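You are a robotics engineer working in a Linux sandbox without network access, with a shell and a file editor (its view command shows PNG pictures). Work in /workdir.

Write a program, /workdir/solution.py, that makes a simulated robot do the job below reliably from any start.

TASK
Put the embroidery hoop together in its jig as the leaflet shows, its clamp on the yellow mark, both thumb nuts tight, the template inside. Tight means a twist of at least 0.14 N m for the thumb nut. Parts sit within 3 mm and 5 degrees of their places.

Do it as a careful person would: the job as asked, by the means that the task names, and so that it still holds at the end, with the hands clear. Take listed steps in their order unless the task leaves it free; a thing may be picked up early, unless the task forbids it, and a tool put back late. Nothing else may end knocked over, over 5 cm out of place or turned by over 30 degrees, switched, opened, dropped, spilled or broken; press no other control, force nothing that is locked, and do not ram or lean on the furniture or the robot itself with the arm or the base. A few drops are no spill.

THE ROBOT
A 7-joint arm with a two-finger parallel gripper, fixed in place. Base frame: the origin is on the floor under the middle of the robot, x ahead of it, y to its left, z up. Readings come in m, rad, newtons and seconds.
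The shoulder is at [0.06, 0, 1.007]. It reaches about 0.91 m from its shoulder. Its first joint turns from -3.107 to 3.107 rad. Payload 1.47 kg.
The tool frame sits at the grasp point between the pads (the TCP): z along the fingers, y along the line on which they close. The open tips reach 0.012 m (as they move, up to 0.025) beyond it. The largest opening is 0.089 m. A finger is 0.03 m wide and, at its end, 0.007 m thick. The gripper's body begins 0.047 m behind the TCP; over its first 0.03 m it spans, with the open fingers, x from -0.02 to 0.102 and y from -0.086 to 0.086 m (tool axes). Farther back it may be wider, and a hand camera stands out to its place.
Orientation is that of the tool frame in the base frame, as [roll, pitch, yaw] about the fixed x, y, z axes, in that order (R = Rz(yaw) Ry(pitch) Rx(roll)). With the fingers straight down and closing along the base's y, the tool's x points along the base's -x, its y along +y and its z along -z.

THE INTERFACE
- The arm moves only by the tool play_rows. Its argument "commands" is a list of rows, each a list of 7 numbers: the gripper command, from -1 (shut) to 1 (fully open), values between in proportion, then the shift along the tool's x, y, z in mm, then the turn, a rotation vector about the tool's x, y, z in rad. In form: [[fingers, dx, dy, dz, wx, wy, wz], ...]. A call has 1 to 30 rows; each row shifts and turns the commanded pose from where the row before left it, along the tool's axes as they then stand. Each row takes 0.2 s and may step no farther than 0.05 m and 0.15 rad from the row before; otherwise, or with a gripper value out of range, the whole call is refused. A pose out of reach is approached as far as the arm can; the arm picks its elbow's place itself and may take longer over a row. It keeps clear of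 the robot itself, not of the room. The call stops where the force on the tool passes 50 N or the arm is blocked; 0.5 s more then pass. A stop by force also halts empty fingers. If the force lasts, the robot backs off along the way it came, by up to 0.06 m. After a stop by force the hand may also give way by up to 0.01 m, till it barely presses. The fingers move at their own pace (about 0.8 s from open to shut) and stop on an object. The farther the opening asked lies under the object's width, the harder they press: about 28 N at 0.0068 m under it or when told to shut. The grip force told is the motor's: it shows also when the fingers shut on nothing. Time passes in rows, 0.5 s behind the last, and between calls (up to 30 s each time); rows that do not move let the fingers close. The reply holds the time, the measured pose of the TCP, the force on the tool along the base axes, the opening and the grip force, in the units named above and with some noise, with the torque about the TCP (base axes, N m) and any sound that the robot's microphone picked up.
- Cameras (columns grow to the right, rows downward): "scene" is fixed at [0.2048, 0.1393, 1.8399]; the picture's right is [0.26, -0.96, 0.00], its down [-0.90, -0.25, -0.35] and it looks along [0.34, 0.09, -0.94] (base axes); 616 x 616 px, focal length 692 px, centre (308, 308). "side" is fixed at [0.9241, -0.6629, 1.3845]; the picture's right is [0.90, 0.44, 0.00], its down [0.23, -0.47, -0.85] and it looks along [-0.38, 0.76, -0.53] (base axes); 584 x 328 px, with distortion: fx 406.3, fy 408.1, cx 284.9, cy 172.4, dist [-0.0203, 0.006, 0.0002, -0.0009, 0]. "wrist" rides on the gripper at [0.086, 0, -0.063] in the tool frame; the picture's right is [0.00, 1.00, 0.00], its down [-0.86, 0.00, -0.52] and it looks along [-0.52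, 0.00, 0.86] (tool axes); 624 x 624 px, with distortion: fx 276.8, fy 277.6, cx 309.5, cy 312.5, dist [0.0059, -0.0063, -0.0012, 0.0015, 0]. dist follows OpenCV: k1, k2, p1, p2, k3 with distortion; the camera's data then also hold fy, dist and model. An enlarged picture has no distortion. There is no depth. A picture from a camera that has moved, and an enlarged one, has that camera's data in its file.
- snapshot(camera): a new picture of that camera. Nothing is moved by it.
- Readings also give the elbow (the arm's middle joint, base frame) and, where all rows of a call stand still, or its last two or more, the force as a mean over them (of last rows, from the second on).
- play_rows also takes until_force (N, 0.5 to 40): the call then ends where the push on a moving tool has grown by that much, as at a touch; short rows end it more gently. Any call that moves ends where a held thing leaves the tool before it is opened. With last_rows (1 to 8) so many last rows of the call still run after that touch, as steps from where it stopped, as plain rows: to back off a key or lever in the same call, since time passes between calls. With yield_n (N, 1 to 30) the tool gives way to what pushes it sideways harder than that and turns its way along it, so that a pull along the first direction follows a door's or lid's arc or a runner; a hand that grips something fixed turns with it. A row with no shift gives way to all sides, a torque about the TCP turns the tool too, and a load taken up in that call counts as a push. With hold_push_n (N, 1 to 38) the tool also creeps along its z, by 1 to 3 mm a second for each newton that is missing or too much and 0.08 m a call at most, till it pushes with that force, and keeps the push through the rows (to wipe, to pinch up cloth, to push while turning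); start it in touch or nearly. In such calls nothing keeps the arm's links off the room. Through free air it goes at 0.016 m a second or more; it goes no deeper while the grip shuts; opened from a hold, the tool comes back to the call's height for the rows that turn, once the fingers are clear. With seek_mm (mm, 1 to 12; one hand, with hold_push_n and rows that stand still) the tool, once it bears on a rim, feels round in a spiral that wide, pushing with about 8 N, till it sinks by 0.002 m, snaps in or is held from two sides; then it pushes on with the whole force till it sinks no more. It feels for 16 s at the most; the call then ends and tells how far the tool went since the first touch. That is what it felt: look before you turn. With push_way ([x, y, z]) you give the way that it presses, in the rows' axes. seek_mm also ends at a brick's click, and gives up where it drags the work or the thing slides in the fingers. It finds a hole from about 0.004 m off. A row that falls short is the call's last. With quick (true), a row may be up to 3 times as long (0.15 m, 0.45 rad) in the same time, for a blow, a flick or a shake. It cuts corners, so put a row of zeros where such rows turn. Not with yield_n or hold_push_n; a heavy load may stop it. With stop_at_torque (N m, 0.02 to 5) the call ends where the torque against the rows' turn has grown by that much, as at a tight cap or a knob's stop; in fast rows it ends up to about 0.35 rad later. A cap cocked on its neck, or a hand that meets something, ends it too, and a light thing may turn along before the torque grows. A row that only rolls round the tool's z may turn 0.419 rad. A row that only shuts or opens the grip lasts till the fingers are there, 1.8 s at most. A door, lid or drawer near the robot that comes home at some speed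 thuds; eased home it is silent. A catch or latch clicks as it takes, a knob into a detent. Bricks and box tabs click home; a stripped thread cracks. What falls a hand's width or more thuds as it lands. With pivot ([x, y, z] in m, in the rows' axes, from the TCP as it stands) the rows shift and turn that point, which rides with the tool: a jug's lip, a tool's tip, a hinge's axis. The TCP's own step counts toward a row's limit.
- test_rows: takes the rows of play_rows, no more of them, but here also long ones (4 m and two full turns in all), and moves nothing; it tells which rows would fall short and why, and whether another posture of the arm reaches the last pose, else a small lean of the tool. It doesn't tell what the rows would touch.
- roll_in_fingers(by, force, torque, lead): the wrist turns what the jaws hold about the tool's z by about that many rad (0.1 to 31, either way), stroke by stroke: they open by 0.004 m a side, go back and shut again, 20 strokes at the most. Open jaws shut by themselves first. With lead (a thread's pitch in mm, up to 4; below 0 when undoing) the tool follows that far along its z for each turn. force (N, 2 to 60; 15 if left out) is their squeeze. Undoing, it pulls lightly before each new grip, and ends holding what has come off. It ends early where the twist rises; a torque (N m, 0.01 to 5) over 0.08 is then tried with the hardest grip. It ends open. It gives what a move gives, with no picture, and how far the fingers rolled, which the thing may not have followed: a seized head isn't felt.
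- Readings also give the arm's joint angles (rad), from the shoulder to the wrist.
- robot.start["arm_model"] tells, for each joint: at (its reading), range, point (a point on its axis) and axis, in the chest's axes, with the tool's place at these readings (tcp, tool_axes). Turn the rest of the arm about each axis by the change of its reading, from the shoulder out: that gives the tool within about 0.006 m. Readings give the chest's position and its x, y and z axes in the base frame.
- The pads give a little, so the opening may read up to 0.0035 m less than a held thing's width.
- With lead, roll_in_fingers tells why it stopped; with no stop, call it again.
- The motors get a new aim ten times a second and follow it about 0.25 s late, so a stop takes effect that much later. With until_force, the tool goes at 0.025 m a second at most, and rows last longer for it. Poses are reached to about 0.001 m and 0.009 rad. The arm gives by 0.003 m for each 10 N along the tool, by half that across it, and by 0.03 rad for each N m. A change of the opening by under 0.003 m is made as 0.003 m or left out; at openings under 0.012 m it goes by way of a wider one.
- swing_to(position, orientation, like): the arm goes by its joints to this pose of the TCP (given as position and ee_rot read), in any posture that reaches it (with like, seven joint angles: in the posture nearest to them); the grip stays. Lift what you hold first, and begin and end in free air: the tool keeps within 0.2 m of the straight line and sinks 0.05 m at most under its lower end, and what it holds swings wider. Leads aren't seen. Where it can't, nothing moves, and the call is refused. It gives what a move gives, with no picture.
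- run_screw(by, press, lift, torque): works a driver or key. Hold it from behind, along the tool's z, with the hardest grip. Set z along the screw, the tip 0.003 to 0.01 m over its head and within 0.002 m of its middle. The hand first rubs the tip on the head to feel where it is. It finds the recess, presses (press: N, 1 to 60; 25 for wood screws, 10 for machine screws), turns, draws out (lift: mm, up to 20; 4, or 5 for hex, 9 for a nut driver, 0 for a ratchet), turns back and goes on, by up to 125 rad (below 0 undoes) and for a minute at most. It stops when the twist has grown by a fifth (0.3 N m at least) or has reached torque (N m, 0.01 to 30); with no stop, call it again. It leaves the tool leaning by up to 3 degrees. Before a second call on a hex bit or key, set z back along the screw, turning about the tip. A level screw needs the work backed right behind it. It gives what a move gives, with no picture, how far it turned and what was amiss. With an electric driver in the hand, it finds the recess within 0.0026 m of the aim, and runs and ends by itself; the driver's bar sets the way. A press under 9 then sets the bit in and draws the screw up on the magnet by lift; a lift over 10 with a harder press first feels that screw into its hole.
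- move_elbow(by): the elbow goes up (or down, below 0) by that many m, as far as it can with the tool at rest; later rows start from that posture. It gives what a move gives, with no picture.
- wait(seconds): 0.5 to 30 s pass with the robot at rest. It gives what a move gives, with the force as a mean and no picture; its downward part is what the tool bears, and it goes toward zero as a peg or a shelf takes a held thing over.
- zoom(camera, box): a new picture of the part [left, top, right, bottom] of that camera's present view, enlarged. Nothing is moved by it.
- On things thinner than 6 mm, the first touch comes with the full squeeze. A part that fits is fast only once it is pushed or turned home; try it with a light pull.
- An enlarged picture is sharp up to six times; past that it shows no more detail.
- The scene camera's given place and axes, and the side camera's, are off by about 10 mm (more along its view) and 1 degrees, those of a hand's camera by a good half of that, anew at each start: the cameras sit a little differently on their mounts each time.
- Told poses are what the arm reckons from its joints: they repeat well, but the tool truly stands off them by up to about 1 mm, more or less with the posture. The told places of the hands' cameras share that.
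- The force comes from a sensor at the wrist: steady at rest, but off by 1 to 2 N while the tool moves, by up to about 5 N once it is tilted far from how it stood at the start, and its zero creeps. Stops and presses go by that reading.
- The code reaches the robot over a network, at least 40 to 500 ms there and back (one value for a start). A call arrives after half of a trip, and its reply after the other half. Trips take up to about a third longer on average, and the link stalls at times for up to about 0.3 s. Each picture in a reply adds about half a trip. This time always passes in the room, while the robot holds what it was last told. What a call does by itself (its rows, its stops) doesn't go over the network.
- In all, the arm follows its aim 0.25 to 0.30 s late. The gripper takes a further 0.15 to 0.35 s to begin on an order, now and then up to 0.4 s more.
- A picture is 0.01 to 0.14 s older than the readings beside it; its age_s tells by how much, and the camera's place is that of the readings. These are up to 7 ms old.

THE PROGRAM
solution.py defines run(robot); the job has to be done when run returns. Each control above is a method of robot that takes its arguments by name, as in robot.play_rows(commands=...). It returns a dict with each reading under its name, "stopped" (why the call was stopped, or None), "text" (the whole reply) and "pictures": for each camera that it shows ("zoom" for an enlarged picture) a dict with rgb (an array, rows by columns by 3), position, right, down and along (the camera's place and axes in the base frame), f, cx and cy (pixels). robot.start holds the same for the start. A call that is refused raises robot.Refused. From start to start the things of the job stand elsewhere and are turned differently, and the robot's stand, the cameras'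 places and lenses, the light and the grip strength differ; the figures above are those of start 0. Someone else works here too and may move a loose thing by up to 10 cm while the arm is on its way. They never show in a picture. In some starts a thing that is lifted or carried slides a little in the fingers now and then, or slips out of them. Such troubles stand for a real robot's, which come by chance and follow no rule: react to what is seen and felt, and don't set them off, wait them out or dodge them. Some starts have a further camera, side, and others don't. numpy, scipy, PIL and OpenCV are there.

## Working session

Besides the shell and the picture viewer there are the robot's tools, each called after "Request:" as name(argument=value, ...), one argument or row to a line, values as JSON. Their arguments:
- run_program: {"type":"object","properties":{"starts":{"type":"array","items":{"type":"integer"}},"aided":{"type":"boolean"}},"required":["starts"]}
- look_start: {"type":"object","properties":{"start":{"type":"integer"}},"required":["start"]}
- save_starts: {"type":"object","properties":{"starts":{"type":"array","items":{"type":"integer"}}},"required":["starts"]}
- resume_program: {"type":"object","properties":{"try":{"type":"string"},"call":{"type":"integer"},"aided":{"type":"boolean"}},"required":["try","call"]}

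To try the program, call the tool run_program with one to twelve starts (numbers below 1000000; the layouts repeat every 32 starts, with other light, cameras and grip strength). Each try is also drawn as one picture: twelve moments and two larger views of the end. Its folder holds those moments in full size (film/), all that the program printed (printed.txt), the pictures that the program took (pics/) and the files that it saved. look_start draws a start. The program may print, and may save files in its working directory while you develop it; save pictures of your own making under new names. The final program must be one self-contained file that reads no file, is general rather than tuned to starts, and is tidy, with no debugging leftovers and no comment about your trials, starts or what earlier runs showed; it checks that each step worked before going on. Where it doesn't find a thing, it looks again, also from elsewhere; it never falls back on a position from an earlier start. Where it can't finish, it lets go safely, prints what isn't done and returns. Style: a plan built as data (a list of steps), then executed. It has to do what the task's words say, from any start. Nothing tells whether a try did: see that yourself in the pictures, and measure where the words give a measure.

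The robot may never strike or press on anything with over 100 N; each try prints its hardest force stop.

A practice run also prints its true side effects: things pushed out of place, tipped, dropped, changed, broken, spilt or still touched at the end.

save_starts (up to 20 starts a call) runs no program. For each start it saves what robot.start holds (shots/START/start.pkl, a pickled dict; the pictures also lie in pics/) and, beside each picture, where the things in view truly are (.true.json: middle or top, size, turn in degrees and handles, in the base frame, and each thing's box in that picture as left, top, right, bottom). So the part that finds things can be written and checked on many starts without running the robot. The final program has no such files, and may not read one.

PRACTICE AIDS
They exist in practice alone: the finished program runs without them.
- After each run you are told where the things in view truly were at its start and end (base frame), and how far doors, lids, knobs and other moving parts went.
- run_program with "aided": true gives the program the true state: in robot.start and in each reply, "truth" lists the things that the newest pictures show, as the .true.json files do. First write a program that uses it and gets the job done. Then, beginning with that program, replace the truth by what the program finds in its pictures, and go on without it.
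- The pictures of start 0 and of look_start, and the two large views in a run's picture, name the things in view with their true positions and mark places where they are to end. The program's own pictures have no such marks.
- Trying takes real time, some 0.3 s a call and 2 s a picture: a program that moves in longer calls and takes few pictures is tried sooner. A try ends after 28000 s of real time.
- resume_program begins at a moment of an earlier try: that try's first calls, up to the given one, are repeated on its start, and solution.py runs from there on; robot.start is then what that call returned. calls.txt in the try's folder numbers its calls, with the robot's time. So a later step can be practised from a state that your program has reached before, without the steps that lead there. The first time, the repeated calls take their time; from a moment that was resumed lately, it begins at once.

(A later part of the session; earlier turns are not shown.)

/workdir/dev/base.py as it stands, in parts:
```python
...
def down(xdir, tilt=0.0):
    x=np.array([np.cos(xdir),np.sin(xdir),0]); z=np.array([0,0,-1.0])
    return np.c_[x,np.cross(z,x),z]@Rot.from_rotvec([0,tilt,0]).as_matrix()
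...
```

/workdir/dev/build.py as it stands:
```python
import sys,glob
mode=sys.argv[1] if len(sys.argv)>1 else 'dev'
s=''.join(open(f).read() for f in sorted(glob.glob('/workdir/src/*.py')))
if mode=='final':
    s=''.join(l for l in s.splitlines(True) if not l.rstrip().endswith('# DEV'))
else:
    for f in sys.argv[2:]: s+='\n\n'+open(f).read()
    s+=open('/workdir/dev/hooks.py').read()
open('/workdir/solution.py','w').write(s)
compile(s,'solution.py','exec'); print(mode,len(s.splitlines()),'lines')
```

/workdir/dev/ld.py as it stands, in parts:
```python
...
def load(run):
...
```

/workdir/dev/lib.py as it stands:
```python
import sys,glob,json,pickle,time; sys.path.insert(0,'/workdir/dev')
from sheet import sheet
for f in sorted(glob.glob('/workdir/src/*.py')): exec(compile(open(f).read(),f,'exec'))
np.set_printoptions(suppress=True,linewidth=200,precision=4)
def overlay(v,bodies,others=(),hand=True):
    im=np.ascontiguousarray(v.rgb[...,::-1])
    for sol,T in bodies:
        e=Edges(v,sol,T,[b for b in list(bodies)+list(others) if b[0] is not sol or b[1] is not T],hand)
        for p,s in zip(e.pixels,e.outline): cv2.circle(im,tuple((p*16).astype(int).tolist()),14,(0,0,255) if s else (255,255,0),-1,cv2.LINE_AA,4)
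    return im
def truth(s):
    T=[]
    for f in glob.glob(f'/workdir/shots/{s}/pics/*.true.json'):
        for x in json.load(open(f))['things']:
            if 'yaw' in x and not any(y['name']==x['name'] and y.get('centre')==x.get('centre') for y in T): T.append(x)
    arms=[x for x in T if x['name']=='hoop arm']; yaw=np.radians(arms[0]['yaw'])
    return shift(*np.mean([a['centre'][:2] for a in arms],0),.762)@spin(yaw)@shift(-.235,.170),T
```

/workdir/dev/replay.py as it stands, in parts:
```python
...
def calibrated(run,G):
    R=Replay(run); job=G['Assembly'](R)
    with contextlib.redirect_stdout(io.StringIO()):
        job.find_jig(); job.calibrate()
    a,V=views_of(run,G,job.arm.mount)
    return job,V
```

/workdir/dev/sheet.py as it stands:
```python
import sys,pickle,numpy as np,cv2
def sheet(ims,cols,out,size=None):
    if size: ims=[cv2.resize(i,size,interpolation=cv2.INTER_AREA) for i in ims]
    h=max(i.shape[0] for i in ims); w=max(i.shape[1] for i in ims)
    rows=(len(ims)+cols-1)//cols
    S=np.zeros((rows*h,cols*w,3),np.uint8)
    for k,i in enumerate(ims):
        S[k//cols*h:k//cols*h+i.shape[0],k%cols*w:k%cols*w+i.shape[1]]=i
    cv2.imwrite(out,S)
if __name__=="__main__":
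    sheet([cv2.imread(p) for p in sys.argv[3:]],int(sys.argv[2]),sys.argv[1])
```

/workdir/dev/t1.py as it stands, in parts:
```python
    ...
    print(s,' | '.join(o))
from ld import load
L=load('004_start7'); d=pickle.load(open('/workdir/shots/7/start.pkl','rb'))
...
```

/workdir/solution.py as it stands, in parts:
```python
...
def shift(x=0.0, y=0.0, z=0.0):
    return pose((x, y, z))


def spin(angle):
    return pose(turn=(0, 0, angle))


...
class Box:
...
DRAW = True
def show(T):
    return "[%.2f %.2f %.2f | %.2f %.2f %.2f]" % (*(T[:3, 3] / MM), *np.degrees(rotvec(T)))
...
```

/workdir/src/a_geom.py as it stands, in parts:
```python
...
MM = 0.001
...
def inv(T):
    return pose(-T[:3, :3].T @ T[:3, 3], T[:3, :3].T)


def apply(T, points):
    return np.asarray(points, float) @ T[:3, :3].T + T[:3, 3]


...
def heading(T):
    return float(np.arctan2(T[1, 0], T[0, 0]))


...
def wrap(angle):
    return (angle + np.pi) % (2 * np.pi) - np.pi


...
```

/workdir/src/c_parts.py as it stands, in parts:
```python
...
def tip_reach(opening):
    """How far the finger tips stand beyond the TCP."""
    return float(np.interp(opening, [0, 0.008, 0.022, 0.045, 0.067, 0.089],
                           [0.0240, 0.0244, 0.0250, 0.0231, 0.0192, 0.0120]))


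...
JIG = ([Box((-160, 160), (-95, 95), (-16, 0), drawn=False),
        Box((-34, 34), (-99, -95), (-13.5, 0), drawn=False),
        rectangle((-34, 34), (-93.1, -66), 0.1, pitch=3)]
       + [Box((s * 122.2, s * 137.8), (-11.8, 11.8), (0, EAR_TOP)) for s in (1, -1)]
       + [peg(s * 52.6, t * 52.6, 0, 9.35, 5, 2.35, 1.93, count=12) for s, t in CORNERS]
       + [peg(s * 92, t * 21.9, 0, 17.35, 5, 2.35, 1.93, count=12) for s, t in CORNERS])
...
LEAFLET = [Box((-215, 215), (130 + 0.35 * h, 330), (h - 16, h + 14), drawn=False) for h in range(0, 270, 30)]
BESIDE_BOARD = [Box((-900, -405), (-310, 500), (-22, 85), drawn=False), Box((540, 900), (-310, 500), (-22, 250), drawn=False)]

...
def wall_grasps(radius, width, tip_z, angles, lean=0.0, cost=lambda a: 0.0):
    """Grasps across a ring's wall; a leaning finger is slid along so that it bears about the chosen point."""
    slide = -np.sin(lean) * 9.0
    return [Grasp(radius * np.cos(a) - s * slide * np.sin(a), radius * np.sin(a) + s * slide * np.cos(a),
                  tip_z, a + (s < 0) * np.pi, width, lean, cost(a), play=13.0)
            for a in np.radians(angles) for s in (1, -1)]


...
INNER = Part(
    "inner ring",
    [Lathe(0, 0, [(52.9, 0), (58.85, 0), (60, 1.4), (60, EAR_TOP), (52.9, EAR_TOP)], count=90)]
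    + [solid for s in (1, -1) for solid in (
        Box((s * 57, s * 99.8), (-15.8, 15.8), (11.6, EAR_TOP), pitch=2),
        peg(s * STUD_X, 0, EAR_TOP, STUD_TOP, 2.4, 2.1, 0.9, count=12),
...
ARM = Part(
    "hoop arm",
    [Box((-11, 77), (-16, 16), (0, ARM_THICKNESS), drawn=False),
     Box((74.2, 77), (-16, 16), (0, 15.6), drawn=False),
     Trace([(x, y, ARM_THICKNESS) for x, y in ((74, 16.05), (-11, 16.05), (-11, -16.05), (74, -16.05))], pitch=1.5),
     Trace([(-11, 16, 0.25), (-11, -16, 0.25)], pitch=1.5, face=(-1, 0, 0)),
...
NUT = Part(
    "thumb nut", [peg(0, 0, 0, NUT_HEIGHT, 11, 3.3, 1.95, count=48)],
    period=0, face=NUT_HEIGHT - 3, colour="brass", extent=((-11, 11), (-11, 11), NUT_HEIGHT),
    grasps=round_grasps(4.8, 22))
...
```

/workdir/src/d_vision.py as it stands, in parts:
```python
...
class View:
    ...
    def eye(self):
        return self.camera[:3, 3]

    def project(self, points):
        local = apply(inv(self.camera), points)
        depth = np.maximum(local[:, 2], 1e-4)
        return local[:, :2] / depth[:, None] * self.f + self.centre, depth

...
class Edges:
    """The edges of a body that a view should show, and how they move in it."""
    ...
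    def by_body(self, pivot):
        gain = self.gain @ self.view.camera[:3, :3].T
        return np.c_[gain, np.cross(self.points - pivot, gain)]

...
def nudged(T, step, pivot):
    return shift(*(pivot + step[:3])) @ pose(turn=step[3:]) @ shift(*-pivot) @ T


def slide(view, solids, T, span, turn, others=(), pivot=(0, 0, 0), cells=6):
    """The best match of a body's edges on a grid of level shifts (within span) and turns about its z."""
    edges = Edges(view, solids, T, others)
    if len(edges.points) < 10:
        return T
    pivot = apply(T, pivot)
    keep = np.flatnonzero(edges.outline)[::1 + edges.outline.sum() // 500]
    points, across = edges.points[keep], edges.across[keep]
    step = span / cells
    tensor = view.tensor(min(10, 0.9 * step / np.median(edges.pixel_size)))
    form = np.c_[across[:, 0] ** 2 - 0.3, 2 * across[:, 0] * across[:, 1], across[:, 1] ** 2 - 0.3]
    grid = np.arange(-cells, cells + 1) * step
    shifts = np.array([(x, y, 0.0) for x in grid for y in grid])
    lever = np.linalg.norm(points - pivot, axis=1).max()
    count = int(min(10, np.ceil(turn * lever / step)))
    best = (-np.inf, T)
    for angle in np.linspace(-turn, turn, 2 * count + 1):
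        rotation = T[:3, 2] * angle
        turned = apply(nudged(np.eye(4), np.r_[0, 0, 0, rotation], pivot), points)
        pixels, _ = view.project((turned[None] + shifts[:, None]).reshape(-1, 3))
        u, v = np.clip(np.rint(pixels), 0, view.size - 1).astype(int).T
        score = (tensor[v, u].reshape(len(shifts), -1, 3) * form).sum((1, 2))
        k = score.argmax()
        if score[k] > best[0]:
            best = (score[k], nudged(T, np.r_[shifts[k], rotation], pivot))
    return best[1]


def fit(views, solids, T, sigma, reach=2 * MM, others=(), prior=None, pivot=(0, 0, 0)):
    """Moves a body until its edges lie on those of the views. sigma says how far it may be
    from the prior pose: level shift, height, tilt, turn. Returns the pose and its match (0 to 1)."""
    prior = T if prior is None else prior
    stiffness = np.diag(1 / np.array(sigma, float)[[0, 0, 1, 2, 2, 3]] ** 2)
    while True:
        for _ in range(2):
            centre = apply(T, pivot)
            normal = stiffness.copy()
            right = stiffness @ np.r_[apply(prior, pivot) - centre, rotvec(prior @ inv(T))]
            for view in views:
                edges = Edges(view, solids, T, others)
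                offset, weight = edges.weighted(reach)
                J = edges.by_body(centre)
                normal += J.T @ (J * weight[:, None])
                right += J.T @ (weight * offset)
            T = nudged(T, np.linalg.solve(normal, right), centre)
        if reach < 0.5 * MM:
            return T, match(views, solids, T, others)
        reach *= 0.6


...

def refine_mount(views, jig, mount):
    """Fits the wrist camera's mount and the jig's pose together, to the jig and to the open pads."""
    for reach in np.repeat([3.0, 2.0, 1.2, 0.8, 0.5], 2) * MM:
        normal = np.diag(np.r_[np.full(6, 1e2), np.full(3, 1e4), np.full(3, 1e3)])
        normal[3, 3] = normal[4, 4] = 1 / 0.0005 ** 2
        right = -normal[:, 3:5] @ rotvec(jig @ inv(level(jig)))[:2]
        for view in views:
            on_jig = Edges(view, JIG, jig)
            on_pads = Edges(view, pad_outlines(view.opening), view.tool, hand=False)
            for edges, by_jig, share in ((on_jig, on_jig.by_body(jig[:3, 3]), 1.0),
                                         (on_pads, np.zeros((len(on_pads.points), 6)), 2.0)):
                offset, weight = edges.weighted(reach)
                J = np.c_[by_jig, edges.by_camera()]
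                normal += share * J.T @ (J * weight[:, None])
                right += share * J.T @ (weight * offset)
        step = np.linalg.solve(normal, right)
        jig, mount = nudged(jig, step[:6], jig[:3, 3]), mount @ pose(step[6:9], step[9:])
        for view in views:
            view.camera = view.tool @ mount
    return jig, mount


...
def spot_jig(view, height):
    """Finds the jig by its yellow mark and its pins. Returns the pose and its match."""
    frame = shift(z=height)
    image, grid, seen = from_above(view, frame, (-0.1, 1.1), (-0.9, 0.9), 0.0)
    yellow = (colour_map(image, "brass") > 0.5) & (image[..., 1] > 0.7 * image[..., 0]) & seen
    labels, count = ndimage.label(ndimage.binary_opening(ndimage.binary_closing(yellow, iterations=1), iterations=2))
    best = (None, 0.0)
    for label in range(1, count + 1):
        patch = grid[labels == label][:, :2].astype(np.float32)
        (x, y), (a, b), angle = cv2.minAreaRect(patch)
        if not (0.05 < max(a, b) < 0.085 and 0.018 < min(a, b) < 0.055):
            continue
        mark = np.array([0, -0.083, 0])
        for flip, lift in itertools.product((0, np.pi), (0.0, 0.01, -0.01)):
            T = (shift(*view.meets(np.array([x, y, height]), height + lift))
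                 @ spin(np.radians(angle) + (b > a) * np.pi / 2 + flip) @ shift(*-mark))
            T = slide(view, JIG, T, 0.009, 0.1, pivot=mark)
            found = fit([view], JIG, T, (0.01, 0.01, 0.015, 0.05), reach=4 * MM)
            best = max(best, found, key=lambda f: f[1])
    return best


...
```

```bash
cd /workdir; cat > dev/pr.sh <<'EOF'
#!/bin/bash
# condensed print of a run: pr.sh 009_start7 [width]
cat /workdir/runs/$1*/printed.txt | grep -v "^   (ov" | grep -v "^calibration\|^survey" | grep -v "play_rows>.*force on the tool changed" | sed 's/stopped in row \([0-9]*\): the force.*got/touch@\1/' | cut -c1-${2:-200}
EOF
ls -la --time-style=full-iso runs/009_start0/log.pkl runs/009_start7/log.pkl runs/009_start7/ov_001*; cd runs/009_start0;  python ../../dev/sheet.py /workdir/dev/s1.png 1 ov_008_measure.jpg ov_009_grip.jpg
```

```text
-rw-r--r-- 1 agent agent 12649213 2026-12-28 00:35:20.825978324 +0000 runs/009_start0/log.pkl
-rw-r--r-- 1 agent agent 42533199 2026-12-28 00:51:24.890018986 +0000 runs/009_start7/log.pkl
-rw-r--r-- 1 agent agent   110872 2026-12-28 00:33:32.382525625 +0000 runs/009_start7/ov_001_measure.jpg
```

View /workdir/dev/s1.png

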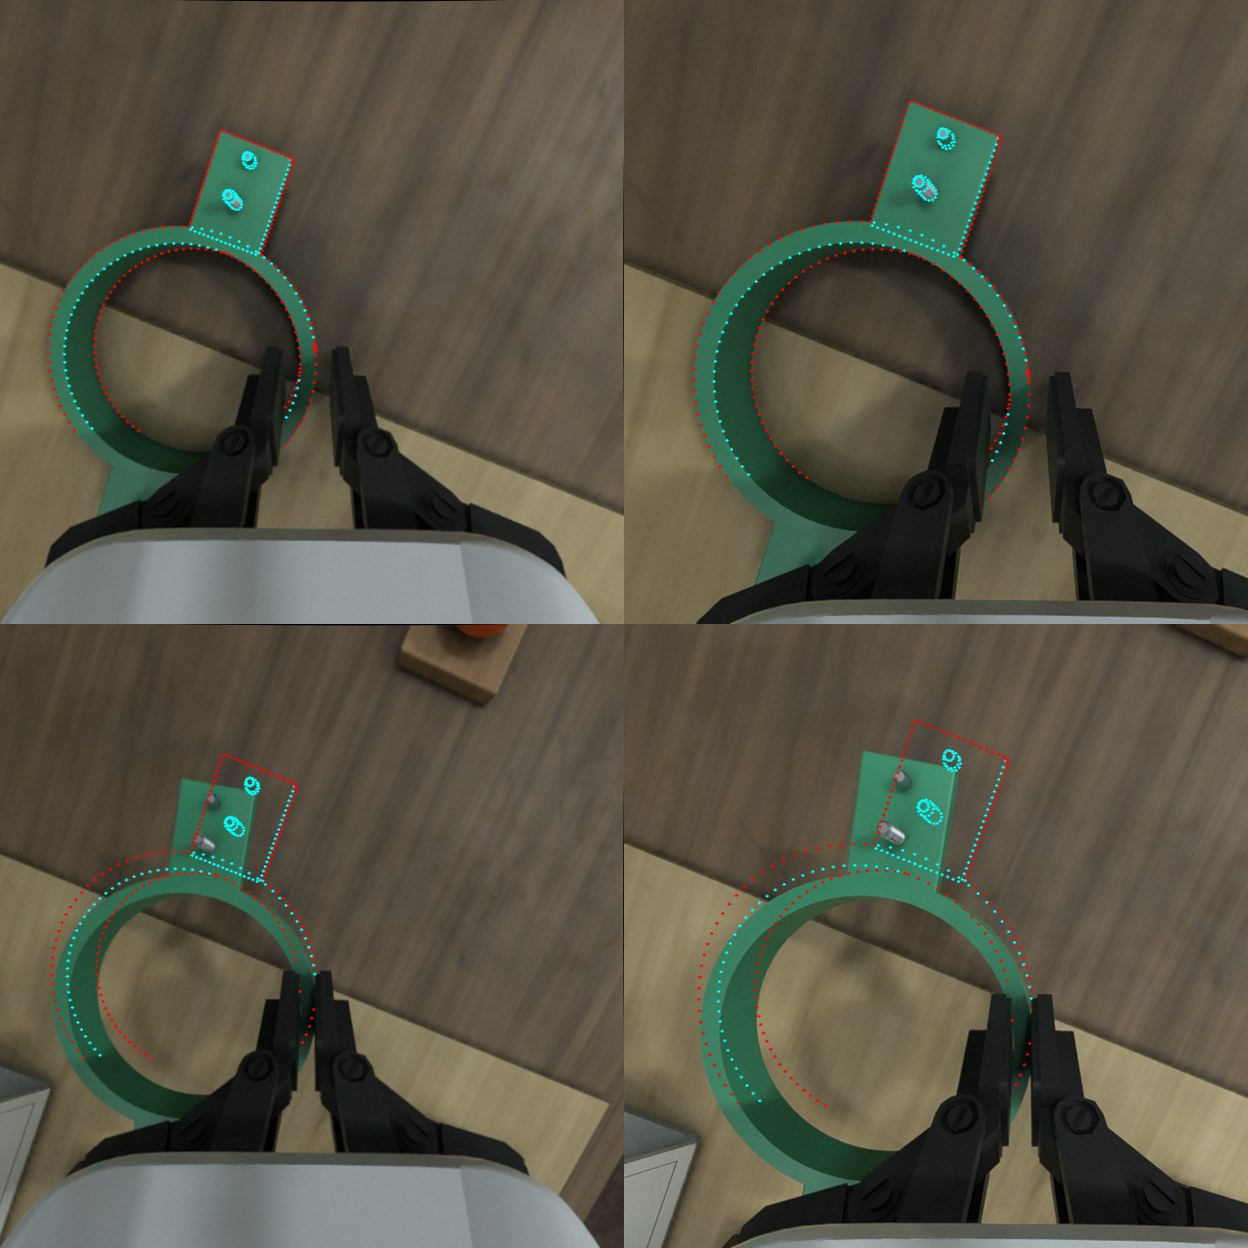

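```bash
cd /workdir
cat > dev/t8.py <<'EOF'
exec(open('/workdir/dev/lib.py').read())
seen={}
for s in range(16):
    J,TH=truth(s)
    for x in TH:
        p=apply(inv(J),x['centre'])
        if x['name'] in('outer ring','inner ring','hoop arm','thumb nut','centring template'): continue
        seen.setdefault(x['name'],[]).append(np.r_[p/MM,np.array(x['size'])/MM,wrap(np.radians(x['yaw'])-heading(J))*57.3])
for k,v in seen.items(): v=np.array(v); print(k,len(v),v.mean(0).round(),v.std(0).round()[:2])
EOF
python dev/t8.py 2>&1 | tail -20; grep -h "truly" runs/009_start0/*.txt | head -3; python - <<'EOF'
import pickle
L=pickle.load(open('/workdir/runs/009_start7/log.pkl','rb'))
for i in (234,242,246): print(L[i][2]['text'][-330:].replace('\n',' / ')); print()
EOF
```

```text
arm rest 8 [ 235. -170.   -9.  120.  110.   15.    0.] [0. 0.]
hoop jig 11 [  0.  -2.   1. 320. 194.  34.   0.] [0. 0.]
hoop board 9 [  0.  30. -19. 720. 600.   6.   0.] [0. 0.]
orange banded cone 6 [-437. -190.   25.   46.   44.   95.  160.] [0. 0.]
purple banded cone 6 [-437. -112.   25.   46.   44.   95.  -60.] [0. 0.]
pink banded cone 4 [-515. -190.   25.   46.   44.   95.   90.] [0. 0.]
order label 4 [-485.   10.   53.   76.  114.    0.    0.] [0. 0.]
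teal banded cone 4 [-515. -112.   25.   46.   44.   95. -130.] [0. 0.]
label feeder 3 [-485.   36.   15.  120.  118.   75.    0.] [0. 0.]
leaflet 1 [ -0. 228. 117. 420. 193. 265.   0.] [0. 0.]
3, -0.1] / mean force: [-0.24, 0.29, -0.13] / moment: [-0.03, -0.04, 0.0] / width: 0.0326 / grasp_force: 0.1 / joint angles: [0.518, 0.518, 0.024, 1.792, -0.016, 0.799, 0.836] / elbow: [0.2251, 0.096, 1.236] / chest position: [-0.0001, 0.0, 1.007] / chest axes: [[1.0, 0.0, 0.0], [0.0, 1.0, 0.0], [0.0, 0.0, 1.0]] / fingers rolled: 6.301 / strokes: 4

, 0.0, 0.3] / mean force: [-0.05, 0.0, 0.2] / moment: [0.0, 0.01, 0.01] / width: 0.0326 / grasp_force: 0.1 / joint angles: [0.995, 0.59, -0.522, 1.784, 0.372, 0.833, 3.063] / elbow: [0.1911, 0.1539, 1.2249] / chest position: [-0.0001, 0.0, 1.007] / chest axes: [[1.0, 0.0, 0.0], [0.0, 1.0, 0.0], [0.0, 0.0, 1.0]] / fingers rolled: 18.151 / strokes: 7

01, 0.0] / width: 0.0326 / grasp_force: 0.0 / joint angles: [0.864, 0.552, -0.368, 1.798, 0.251, 0.801, 2.496] / elbow: [0.2011, 0.136, 1.231] / chest position: [-0.0001, 0.0, 1.007] / chest axes: [[1.0, 0.0, 0.0], [0.0, 1.0, 0.0], [0.0, 0.0, 1.0]] / fingers rolled: 8.884 / strokes: 5 / stopped: the twist at the wrist rose to the torque asked for
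```

```bash
cd /workdir; cp -r src dev/src_v1; python - <<'EOF'
p='/workdir/src/d_vision.py'; s=open(p).read()
a=s.index('def slide('); b=s.index('def fit(')
s=s[:a]+'''def region(shifts, turns, frame=np.eye(4)):
    """The half axes of a region of poses: shifts along and turns about the axes of a frame."""
    return np.diag(np.r_[shifts, turns]) @ np.kron(np.eye(2), frame[:3, :3].T)


def search(view, solids, T, spans, others=(), pivot=(0, 0, 0)):
    """The pose in a region round T whose outline lies best on the view's edges, from coarse to fine."""
    edges = Edges(view, solids, T, others)
    keep = np.flatnonzero(edges.outline)[::1 + edges.outline.sum() // 200]
    if len(keep) < 10:
        return T
    centre = apply(T, pivot)
    arms, across = edges.points[keep] - centre, edges.across[keep]
    form = np.c_[across[:, 0] ** 2 - 0.3, 2 * across[:, 0] * across[:, 1], across[:, 1] ** 2 - 0.3]
    motion = np.sqrt(np.mean((edges.by_body(centre)[keep] @ spans.T) ** 2, axis=0).sum()) / np.median(edges.pixel_size)
    random, best = np.random.default_rng(0), np.zeros((1, 6))
    for share in (1.0, 0.45, 0.2, 0.09):
        steps = best[random.integers(len(best), size=1500)] + share * random.uniform(-1, 1, (1500, 6)) @ spans
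        moved = arms @ Rotation.from_rotvec(-steps[:, 3:]).as_matrix() + (centre + steps[:, :3])[:, None]
        u, v = np.clip(np.rint(view.project(moved.reshape(-1, 3))[0]), 0, view.size - 1).astype(int).T
        tensor = view.tensor(min(12, 0.25 * share * motion))
        scores = (tensor[v, u].reshape(len(steps), -1, 3) * form).sum((1, 2))
        best = steps[np.argsort(-scores)[:25]]
    return nudged(T, best[0], centre)


'''+s[b:]
s=s.replace("T = slide(view, JIG, T, 0.009, 0.1, pivot=mark)","T = search(view, JIG, T, region((0.009, 0.009, 0), (0, 0, 0.1)), pivot=mark)")
s=s.replace('''def refine_mount(''','''def likeliest(fits, margin=0.04):
    """The best of some fits; a later one has to be better by the margin."""
    best = fits[0]
    for found in fits[1:]:
        best = found if found[1] > best[1] + margin else best
    return best


def refine_mount(''')
open(p,'w').write(s)
p='/workdir/src/c_parts.py'; s=open(p).read()
s=s.replace("slide = -np.sin(lean) * 9.0","slide = np.sin(lean) * 12.0")
s=s.replace("BESIDE_BOARD = [Box((-900, -405), (-310, 500), (-22, 85), drawn=False), Box((540, 900), (-310, 500), (-22, 250), drawn=False)]",
"""BESIDE_BOARD = [Box((-900, -412), (-310, -80), (-22, 75), drawn=False),
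                Box((-900, -423), (-80, 500), (-22, 56), drawn=False),
                Box((540, 900), (-310, 500), (-22, 250), drawn=False)]""")
open(p,'w').write(s)
EOF
sed -i 's/^from ld import load$/raise SystemExit/' dev/t1.py; python dev/t1.py | cut -c1-150
cat > dev/t9.py <<'EOF'
exec(open('/workdir/solution.py').read()); DRAW=False
import sys; sys.path.insert(0,'/workdir/dev')
from replay import *; from sheet import sheet
def held_fit(views,part,before,opening):
    tool=views[0].tool; pivot=apply(inv(before)@tool,(0,0,tip_reach(opening)-.005))
    sig=(1*MM,2*MM,.03,.03 if part.period else 1e-4); t=.15 if part.period else 0
    starts=[before,search(views[0],part.solids,before,region((.006,.001,.009),(0,0,0),tool),pivot=pivot),
            search(views[0],part.solids,before,region((.006,.001,.009),(.12,.25,t),tool),pivot=pivot)]
    return [fit(views,part.solids,T,sig,1.5*MM,pivot=pivot) for T in starts]
for run in ('009_start0','009_start7'):
    job,V=calibrated(run,globals())
    ks=[i for i in V if i+1 in V and V[i].opening<.0325]
    for i in ks:
        w=V[i].opening; v=[V[i],V[i+1]]
        if run=='009_start0':
            if w>.01: continue
            part=INNER; before=shift(z=.061)@job.jig@shift(.35498,.04309,-.016)@spin(np.radians(2.2))
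            before=shift(*(V[i].tool[:3,3]-V[ks[-2]].tool[:3,3]))@job.jig@shift(.35498,.04309,-.016)@spin(np.radians(2.2))
        elif w>.031: part=ARM; before=V[i].tool@inv(ARM.grasps[0].pose)
        elif abs(w-.0207)<.0002 and (inv(job.jig)@V[i].tool)[0,3]<.2: part=NUT; before=V[i].tool@inv(NUT.grasps[0].pose)
        else: continue
        t=time.time(); F=held_fit(v,part,before,w)
        print(i,part.name,' '.join('%.2f %s'%(q,show(inv(before)@T)) for T,q in F),'%.1fs'%(time.time()-t))
EOF
python dev/build.py dev; python dev/t9.py
```

```text
0 scene q0.85 [  5.   2. -13.] -1.0 1.0s | wrist q0.83 [ 3.  3. -9.] -0.3 1.1s | side q0.87 [ -7.  -4. -14.] 0.4 0.9s
1 scene q0.00 - 0.1s | wrist q0.88 [ -3.  12. -10.] 0.2 1.2s | side q0.70 [ 1. -7.  3.] 0.0 0.9s
2 scene q0.81 [ 0.  4. 18.] -0.2 1.0s | wrist q0.84 [ 7. -3. -9.] -0.4 1.2s | side q0.80 [ 11.  -3. -15.] -0.0 0.9s
3 scene q0.84 [ 4. 35. -6.] 0.5 1.0s | wrist q0.93 [-5.  7. -3.] 0.1 1.4s | side q0.84 [12. 12. 10.] -0.0 1.0s
4 scene q0.79 [ 16.  -8. -14.] -0.4 1.0s | wrist q0.87 [10.  0. -8.] -0.3 1.1s | side q0.77 [ 4.  2. 16.] -0.4 0.9s
5 scene q0.88 [-26.  14.  -1.] 0.2 0.9s | wrist q0.74 [  6.  -0. -10.] -0.4 1.1s | side q0.86 [-9. 19. 17.] -0.2 0.9s
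6 scene q0.78 [-16.  -4.   2.] 1.4 0.9s | wrist q0.89 [-1. 13.  5.] -0.4 1.1s | side q0.78 [  8.   4. -12.] 0.4 0.9s
7 scene q0.85 [30. 22.  1.] -0.1 0.9s | wrist q0.82 [  2.   0. -11.] -0.5 1.1s | side q0.88 [  8.  -7. -16.] -0.4 0.9s
8 scene q0.85 [  6.   5. -32.] 0.1 0.9s | wrist q0.86 [ 5.  3. -5.] 0.6 1.1s | side q0.88 [  0.  -7. -13.] -0.6 0.8s
9 scene q0.88 [24.  6. -5.] -0.9 0.9s | wrist q0.82 [-3. -4. -5.] -0.0 1.0s | side q0.72 [-18. -10. -11.] 0.4 0.8s
10 scene q0.84 [ 8.  1. -2.] 0.7 0.9s | wrist q0.90 [-1. -7.  4.] 0.0 0.9s | side q0.87 [  2.   7. -12.] 0.3 0.8s
11 scene q0.77 [-13.  19. -12.] 1.5 0.9s | wrist q0.90 [-2. -7.  7.] 0.3 1.1s | side q0.77 [ 5. 12.  4.] -0.7 0.9s
12 scene q0.71 [  9. -19. -27.] 1.0 0.9s | wrist q0.89 [-1.  2. -1.] 0.3 1.7s | side q0.83 [ -7.   2. -10.] -0.1 0.8s
13 scene q0.79 [ 13. -17.  -6.] -0.3 0.9s | wrist q0.85 [-1.  3. -4.] -0.7 1.1s | side q0.79 [ 1. -2. -7.] 0.2 0.8s
14 scene q0.65 [-18.   4.   3.] 0.3 0.9s | wrist q0.83 [-15.  -4.  -8.] 0.7 1.1s | side q0.77 [ 12.   6. -16.] -0.7 0.9s
15 scene q0.80 [14. -3. -4.] 0.6 0.8s | wrist q0.00 - 0.2s | side q0.73 [ -2. -11.  -9.] 0.4 0.8s
dev 1366 lines
85 inner ring 0.10 [0.17 0.26 -0.20 | 0.01 0.64 -0.31] 0.60 [-10.17 -4.04 -0.54 | -0.33 0.36 -0.05] 0.85 [-10.19 -3.98 -0.66 | -0.26 0.46 9.87] 0.4s
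123 hoop arm 0.88 [0.24 -0.04 0.31 | 0.37 -0.25 -0.04] 0.88 [0.24 -0.04 0.31 | 0.37 -0.25 -0.04] 0.89 [0.26 -0.04 0.27 | 0.42 -0.27 -0.03] 0.3s
128 hoop arm 0.92 [0.22 -0.04 0.27 | 0.39 -0.24 0.02] 0.92 [0.22 -0.04 0.25 | 0.39 -0.25 0.02] 0.92 [0.25 -0.04 0.20 | 0.40 -0.28 0.02] 0.3s
161 hoop arm 0.92 [0.23 -0.04 0.17 | -0.47 0.14 -0.05] 0.92 [0.24 -0.04 0.15 | -0.47 0.13 -0.05] 0.93 [0.22 -0.04 0.18 | -0.47 0.15 -0.05] 0.3s
166 hoop arm 0.65 [0.70 -0.03 -4.10 | -0.26 -2.44 -0.13] 0.86 [0.19 -0.05 -3.74 | -0.58 -0.74 -0.01] 0.86 [0.20 -0.05 -3.75 | -0.63 -0.75 -0.02] 0.3s
176 hoop arm 0.64 [0.77 -0.02 -4.20 | -0.28 -2.54 -0.26] 0.86 [0.20 -0.05 -3.80 | -0.36 -0.80 0.01] 0.86 [0.25 -0.04 -3.90 | -0.22 -0.86 0.02] 0.3s
183 hoop arm 0.61 [1.10 -0.05 -4.14 | -0.33 -2.25 -0.16] 0.87 [0.18 -0.05 -3.71 | -0.66 -0.75 -0.01] 0.87 [0.20 -0.05 -3.74 | -0.76 -0.77 -0.02] 0.3s
221 thumb nut 0.96 [0.03 -1.00 0.06 | -1.03 -0.44 -0.00] 0.95 [0.03 -1.17 -0.11 | -1.07 -0.47 -0.00] 0.94 [0.07 -1.25 -0.21 | -0.95 -0.67 0.01] 0.2s
226 thumb nut 0.97 [0.09 -0.95 0.17 | -1.08 -0.56 -0.00] 0.97 [0.10 -1.21 -0.08 | -1.14 -0.58 -0.00] 0.97 [0.11 -1.22 -0.15 | -0.88 -0.68 -0.02] 0.2s
232 thumb nut 0.95 [0.10 -0.59 0.43 | -0.71 -0.61 0.00] 0.94 [0.11 -0.72 0.30 | -0.73 -0.64 0.00] 0.91 [0.34 -0.89 0.21 | -1.14 -1.66 -0.03] 0.2s
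```

```bash
cd /workdir && ls && wc -l src/*.py && cat src/a_geom.py src/b_solids.py
```

```text
dev
pics
runs
shots
solution.py
src
start0
   70 src/a_geom.py
  171 src/b_solids.py
  166 src/c_parts.py
  302 src/d_vision.py
  200 src/e_arm.py
  282 src/f_job.py
  126 src/g_plan.py
 1317 total
import itertools

import cv2
import numpy as np
from scipy import ndimage
from scipy.optimize import least_squares
from scipy.spatial.transform import Rotation

MM = 0.001
UP = np.array([0.0, 0.0, 1.0])


# ---------------------------------------------------------------- poses (4 x 4)

def pose(position=(0, 0, 0), turn=(0, 0, 0)):
    """A pose from a position and a rotation vector or matrix."""
    T = np.eye(4)
    turn = np.asarray(turn, float)
    T[:3, :3] = turn if turn.ndim == 2 else Rotation.from_rotvec(turn).as_matrix()
    T[:3, 3] = position
    return T


def shift(x=0.0, y=0.0, z=0.0):
    return pose((x, y, z))


def spin(angle):
    return pose(turn=(0, 0, angle))


def inv(T):
    return pose(-T[:3, :3].T @ T[:3, 3], T[:3, :3].T)


def apply(T, points):
    return np.asarray(points, float) @ T[:3, :3].T + T[:3, 3]


def rotvec(T):
    return Rotation.from_matrix(T[:3, :3]).as_rotvec()


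def heading(T):
    return float(np.arctan2(T[1, 0], T[0, 0]))


def tilt(T):
    return float(np.arccos(np.clip(T[2, 2], -1, 1)))


def level(T):
    return shift(*T[:3, 3]) @ spin(heading(T))


def wrap(angle):
    return (angle + np.pi) % (2 * np.pi) - np.pi


def norm(v):
    return float(np.linalg.norm(v))


def unit(v):
    return v / np.maximum(np.linalg.norm(v, axis=-1, keepdims=True), 1e-12)


def apart(A, B):
    """Distance and angle between two poses."""
    return norm(A[:3, 3] - B[:3, 3]), norm(rotvec(inv(A) @ B))


# ---------------------------------------------------------------- solids
# A solid gives its edges as seen from an eye (points, tangents, whether they lie
# on its outline, whether they face the eye) and tells which lines of sight it cuts.

SKIN = 0.2 * MM


def slab(origin, way, low, high):
    way = np.where(np.abs(way) < 1e-12, 1e-12, way)
    a, b = (low - origin) / way, (high - origin) / way
    return np.minimum(a, b), np.maximum(a, b)


class Box:
    def __init__(self, x, y, z, pitch=3.0, drawn=True):
        self.low, self.high = np.sort(np.array([x, y, z], float) * MM, axis=1).T
        self.drawn = drawn
        points, tangents, first, second = [], [], [], []
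        axes = np.eye(3)
        for k in range(3):
            i, j = (k + 1) % 3, (k + 2) % 3
            length = self.high[k] - self.low[k]
            n = int(round(length / (pitch * MM))) if drawn else 0
            for si, sj, step in itertools.product((-1, 1), (-1, 1), range(n)):
                p = np.empty(3)
                p[k] = self.low[k] + length * (step + 0.5) / n
                p[i] = self.high[i] if si > 0 else self.low[i]
                p[j] = self.high[j] if sj > 0 else self.low[j]
                points.append(p)
                tangents.append(axes[k])
                first.append(si * axes[i])
                second.append(sj * axes[j])
        self.rims = [np.reshape(v, (-1, 3)) for v in (points, tangents, first, second)]

    def edges(self, eye):
        return facing(*self.rims, eye)

    def cuts(self, points, eye):
        near, far = slab(points, eye - points, self.low + SKIN, self.high - SKIN)
        return np.maximum(near.max(1), 0) < np.minimum(far.min(1), 1)

    def gap(self, points):
        out = np.maximum(self.low - points, points - self.high)
        return np.linalg.norm(np.maximum(out, 0), axis=1) + np.minimum(out.max(1), 0)


class Lathe:
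    """A turned solid about a vertical axis; its profile of (radius, height) runs
    outward along the bottom, up the outside and back in along the top."""

    def __init__(self, x, y, profile, count=24, drawn=True):
        self.axis = np.array([x, y, 0.0]) * MM
        self.profile = np.array(profile, float) * MM
        self.drawn = drawn
        along = unit(np.roll(self.profile, -1, axis=0) - self.profile)
        self.normals = np.c_[along[:, 1], -along[:, 0]]
        self.bore = self.profile[:, 0].min()
        angles = (np.arange(count) + 0.5) * 2 * np.pi / count
        out = np.c_[np.cos(angles), np.sin(angles), np.zeros(count)]
        rims = [(self.axis + r * out + z * UP, np.cross(UP, out),
                 self.normals[k - 1, 0] * out + self.normals[k - 1, 1] * UP,
                 self.normals[k, 0] * out + self.normals[k, 1] * UP)
                for k, (r, z) in enumerate(self.profile) if r > 0]
        self.rims = [np.concatenate(v) for v in zip(*rims)]
        self.walls = [(self.profile[k], self.profile[k + 1], self.normals[k])
                      for k in range(len(self.profile) - 1) if self.normals[k, 0] > 0.1]

    def edges(self, eye):
        found = [facing(*self.rims, eye)]
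        to = eye - self.axis
        for (r0, z0), (r1, z1), (nr, nz) in self.walls:
            c = (r0 - nz * (to[2] - z0) / nr) / max(np.hypot(to[0], to[1]), 1e-9)
            n = int((z1 - z0) / (2.1 * MM))
            for side in (-1, 1) if n else ():
                a = np.arctan2(to[1], to[0]) + side * np.arccos(np.clip(c, -1, 1))
                out = np.array([np.cos(a), np.sin(a), 0.0])
                line = (r1 - r0) * out + (z1 - z0) * UP
                points = self.axis + r0 * out + z0 * UP + np.outer((np.arange(n) + 0.5) / n, line)
                found.append((points, np.tile(unit(line), (n, 1)), np.ones(n, bool), np.full(n, abs(c) < 1)))
        return [np.concatenate(v) for v in zip(*found)]

    def cuts(self, points, eye):
        o, d = points - self.axis, eye - points
        hit = np.zeros(len(points), bool)
        for (r0, z0), (r1, z1), _ in self.walls:
            near, far = slab(o[:, 2], d[:, 2], z0 + SKIN / 2, z1 - SKIN / 2)
            near, far = np.maximum(near, 0), np.minimum(far, 1)
            closest = -(o[:, :2] * d[:, :2]).sum(1) / np.maximum((d[:, :2] ** 2).sum(1), 1e-12)
            inside = beyond_bore = False
            for t in (near, far, np.clip(closest, near, far)):
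                p = o + t[:, None] * d
                r = np.hypot(p[:, 0], p[:, 1])
                inside = inside | (r < r0 + (r1 - r0) * (p[:, 2] - z0) / (z1 - z0) - SKIN)
                beyond_bore = beyond_bore | (r > self.bore + SKIN) | (self.bore == 0)
            hit |= (near < far) & inside & beyond_bore
        return hit

    def gap(self, points):
        o = points - self.axis
        r = np.hypot(o[:, 0], o[:, 1])
        radial = r - self.profile[:, 0].max()
        if self.bore > 0:
            radial = np.maximum(radial, self.bore - r)
        out = np.c_[radial, np.maximum(self.profile[:, 1].min() - o[:, 2], o[:, 2] - self.profile[:, 1].max())]
        return np.linalg.norm(np.maximum(out, 0), axis=1) + np.minimum(out.max(1), 0)


class Trace:
    """A line through the given points (mm) that shows as an edge, on a face with the given normal."""
    drawn = True

    def __init__(self, corners, pitch=2.0, face=UP):
        corners = np.array(corners, float) * MM
        pieces = []
        for a, b in zip(corners[:-1], corners[1:]):
            n = max(1, int(round(norm(b - a) / (pitch * MM))))
            pieces.append((a + np.outer((np.arange(n) + 0.5) / n, b - a), np.tile(unit(b - a), (n, 1))))
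        self.points, self.tangents = (np.concatenate(v) for v in zip(*pieces))
        self.face = np.array(face, float)

    def edges(self, eye):
        return self.points, self.tangents, np.ones(len(self.points), bool), (eye - self.points) @ self.face > 0

    def cuts(self, points, eye):
        return np.zeros(len(points), bool)

    def gap(self, points):
        return np.full(len(points), np.inf)


def facing(points, tangents, first, second, eye):
    to = eye - points
    a, b = (first * to).sum(1) > 0, (second * to).sum(1) > 0
    return points, tangents, a ^ b, a | b


def peg(x, y, z0, z1, radius, chamfer, inset, **how):
    return Lathe(x, y, [(0, z0), (radius, z0), (radius, z1 - chamfer), (radius - inset, z1), (0, z1)], **how)


def circle(x, y, z, radius, count=16, **how):
    angles = np.linspace(0, 2 * np.pi, count + 1)
    reach = radius / np.cos(np.pi / count)
    return Trace(np.c_[x + reach * np.cos(angles), y + reach * np.sin(angles), np.full(count + 1, z)], pitch=99, **how)


def rectangle(x, y, z, **how):
    return Trace([(x[i], y[j], z) for i, j in ((0, 0), (1, 0), (1, 1), (0, 1), (0, 0))], **how)


def gaps(points, bodies):
    """How far each point lies from the nearest of the bodies."""
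    least = np.full(len(points), np.inf)
    for solids, T in bodies:
        local = apply(inv(T), points)
        for solid in solids:
            least = np.minimum(least, solid.gap(local))
    return least


def hidden(points, eye, bodies):
    """Which of the points (base frame) the bodies, pairs of solids and a pose, hide from the eye."""
    hit = np.zeros(len(points), bool)
    for solids, T in bodies:
        back = inv(T)
        local, local_eye = apply(back, points), apply(back, eye)
        for solid in solids:
            hit |= solid.cuts(local, local_eye)
    return hit
```

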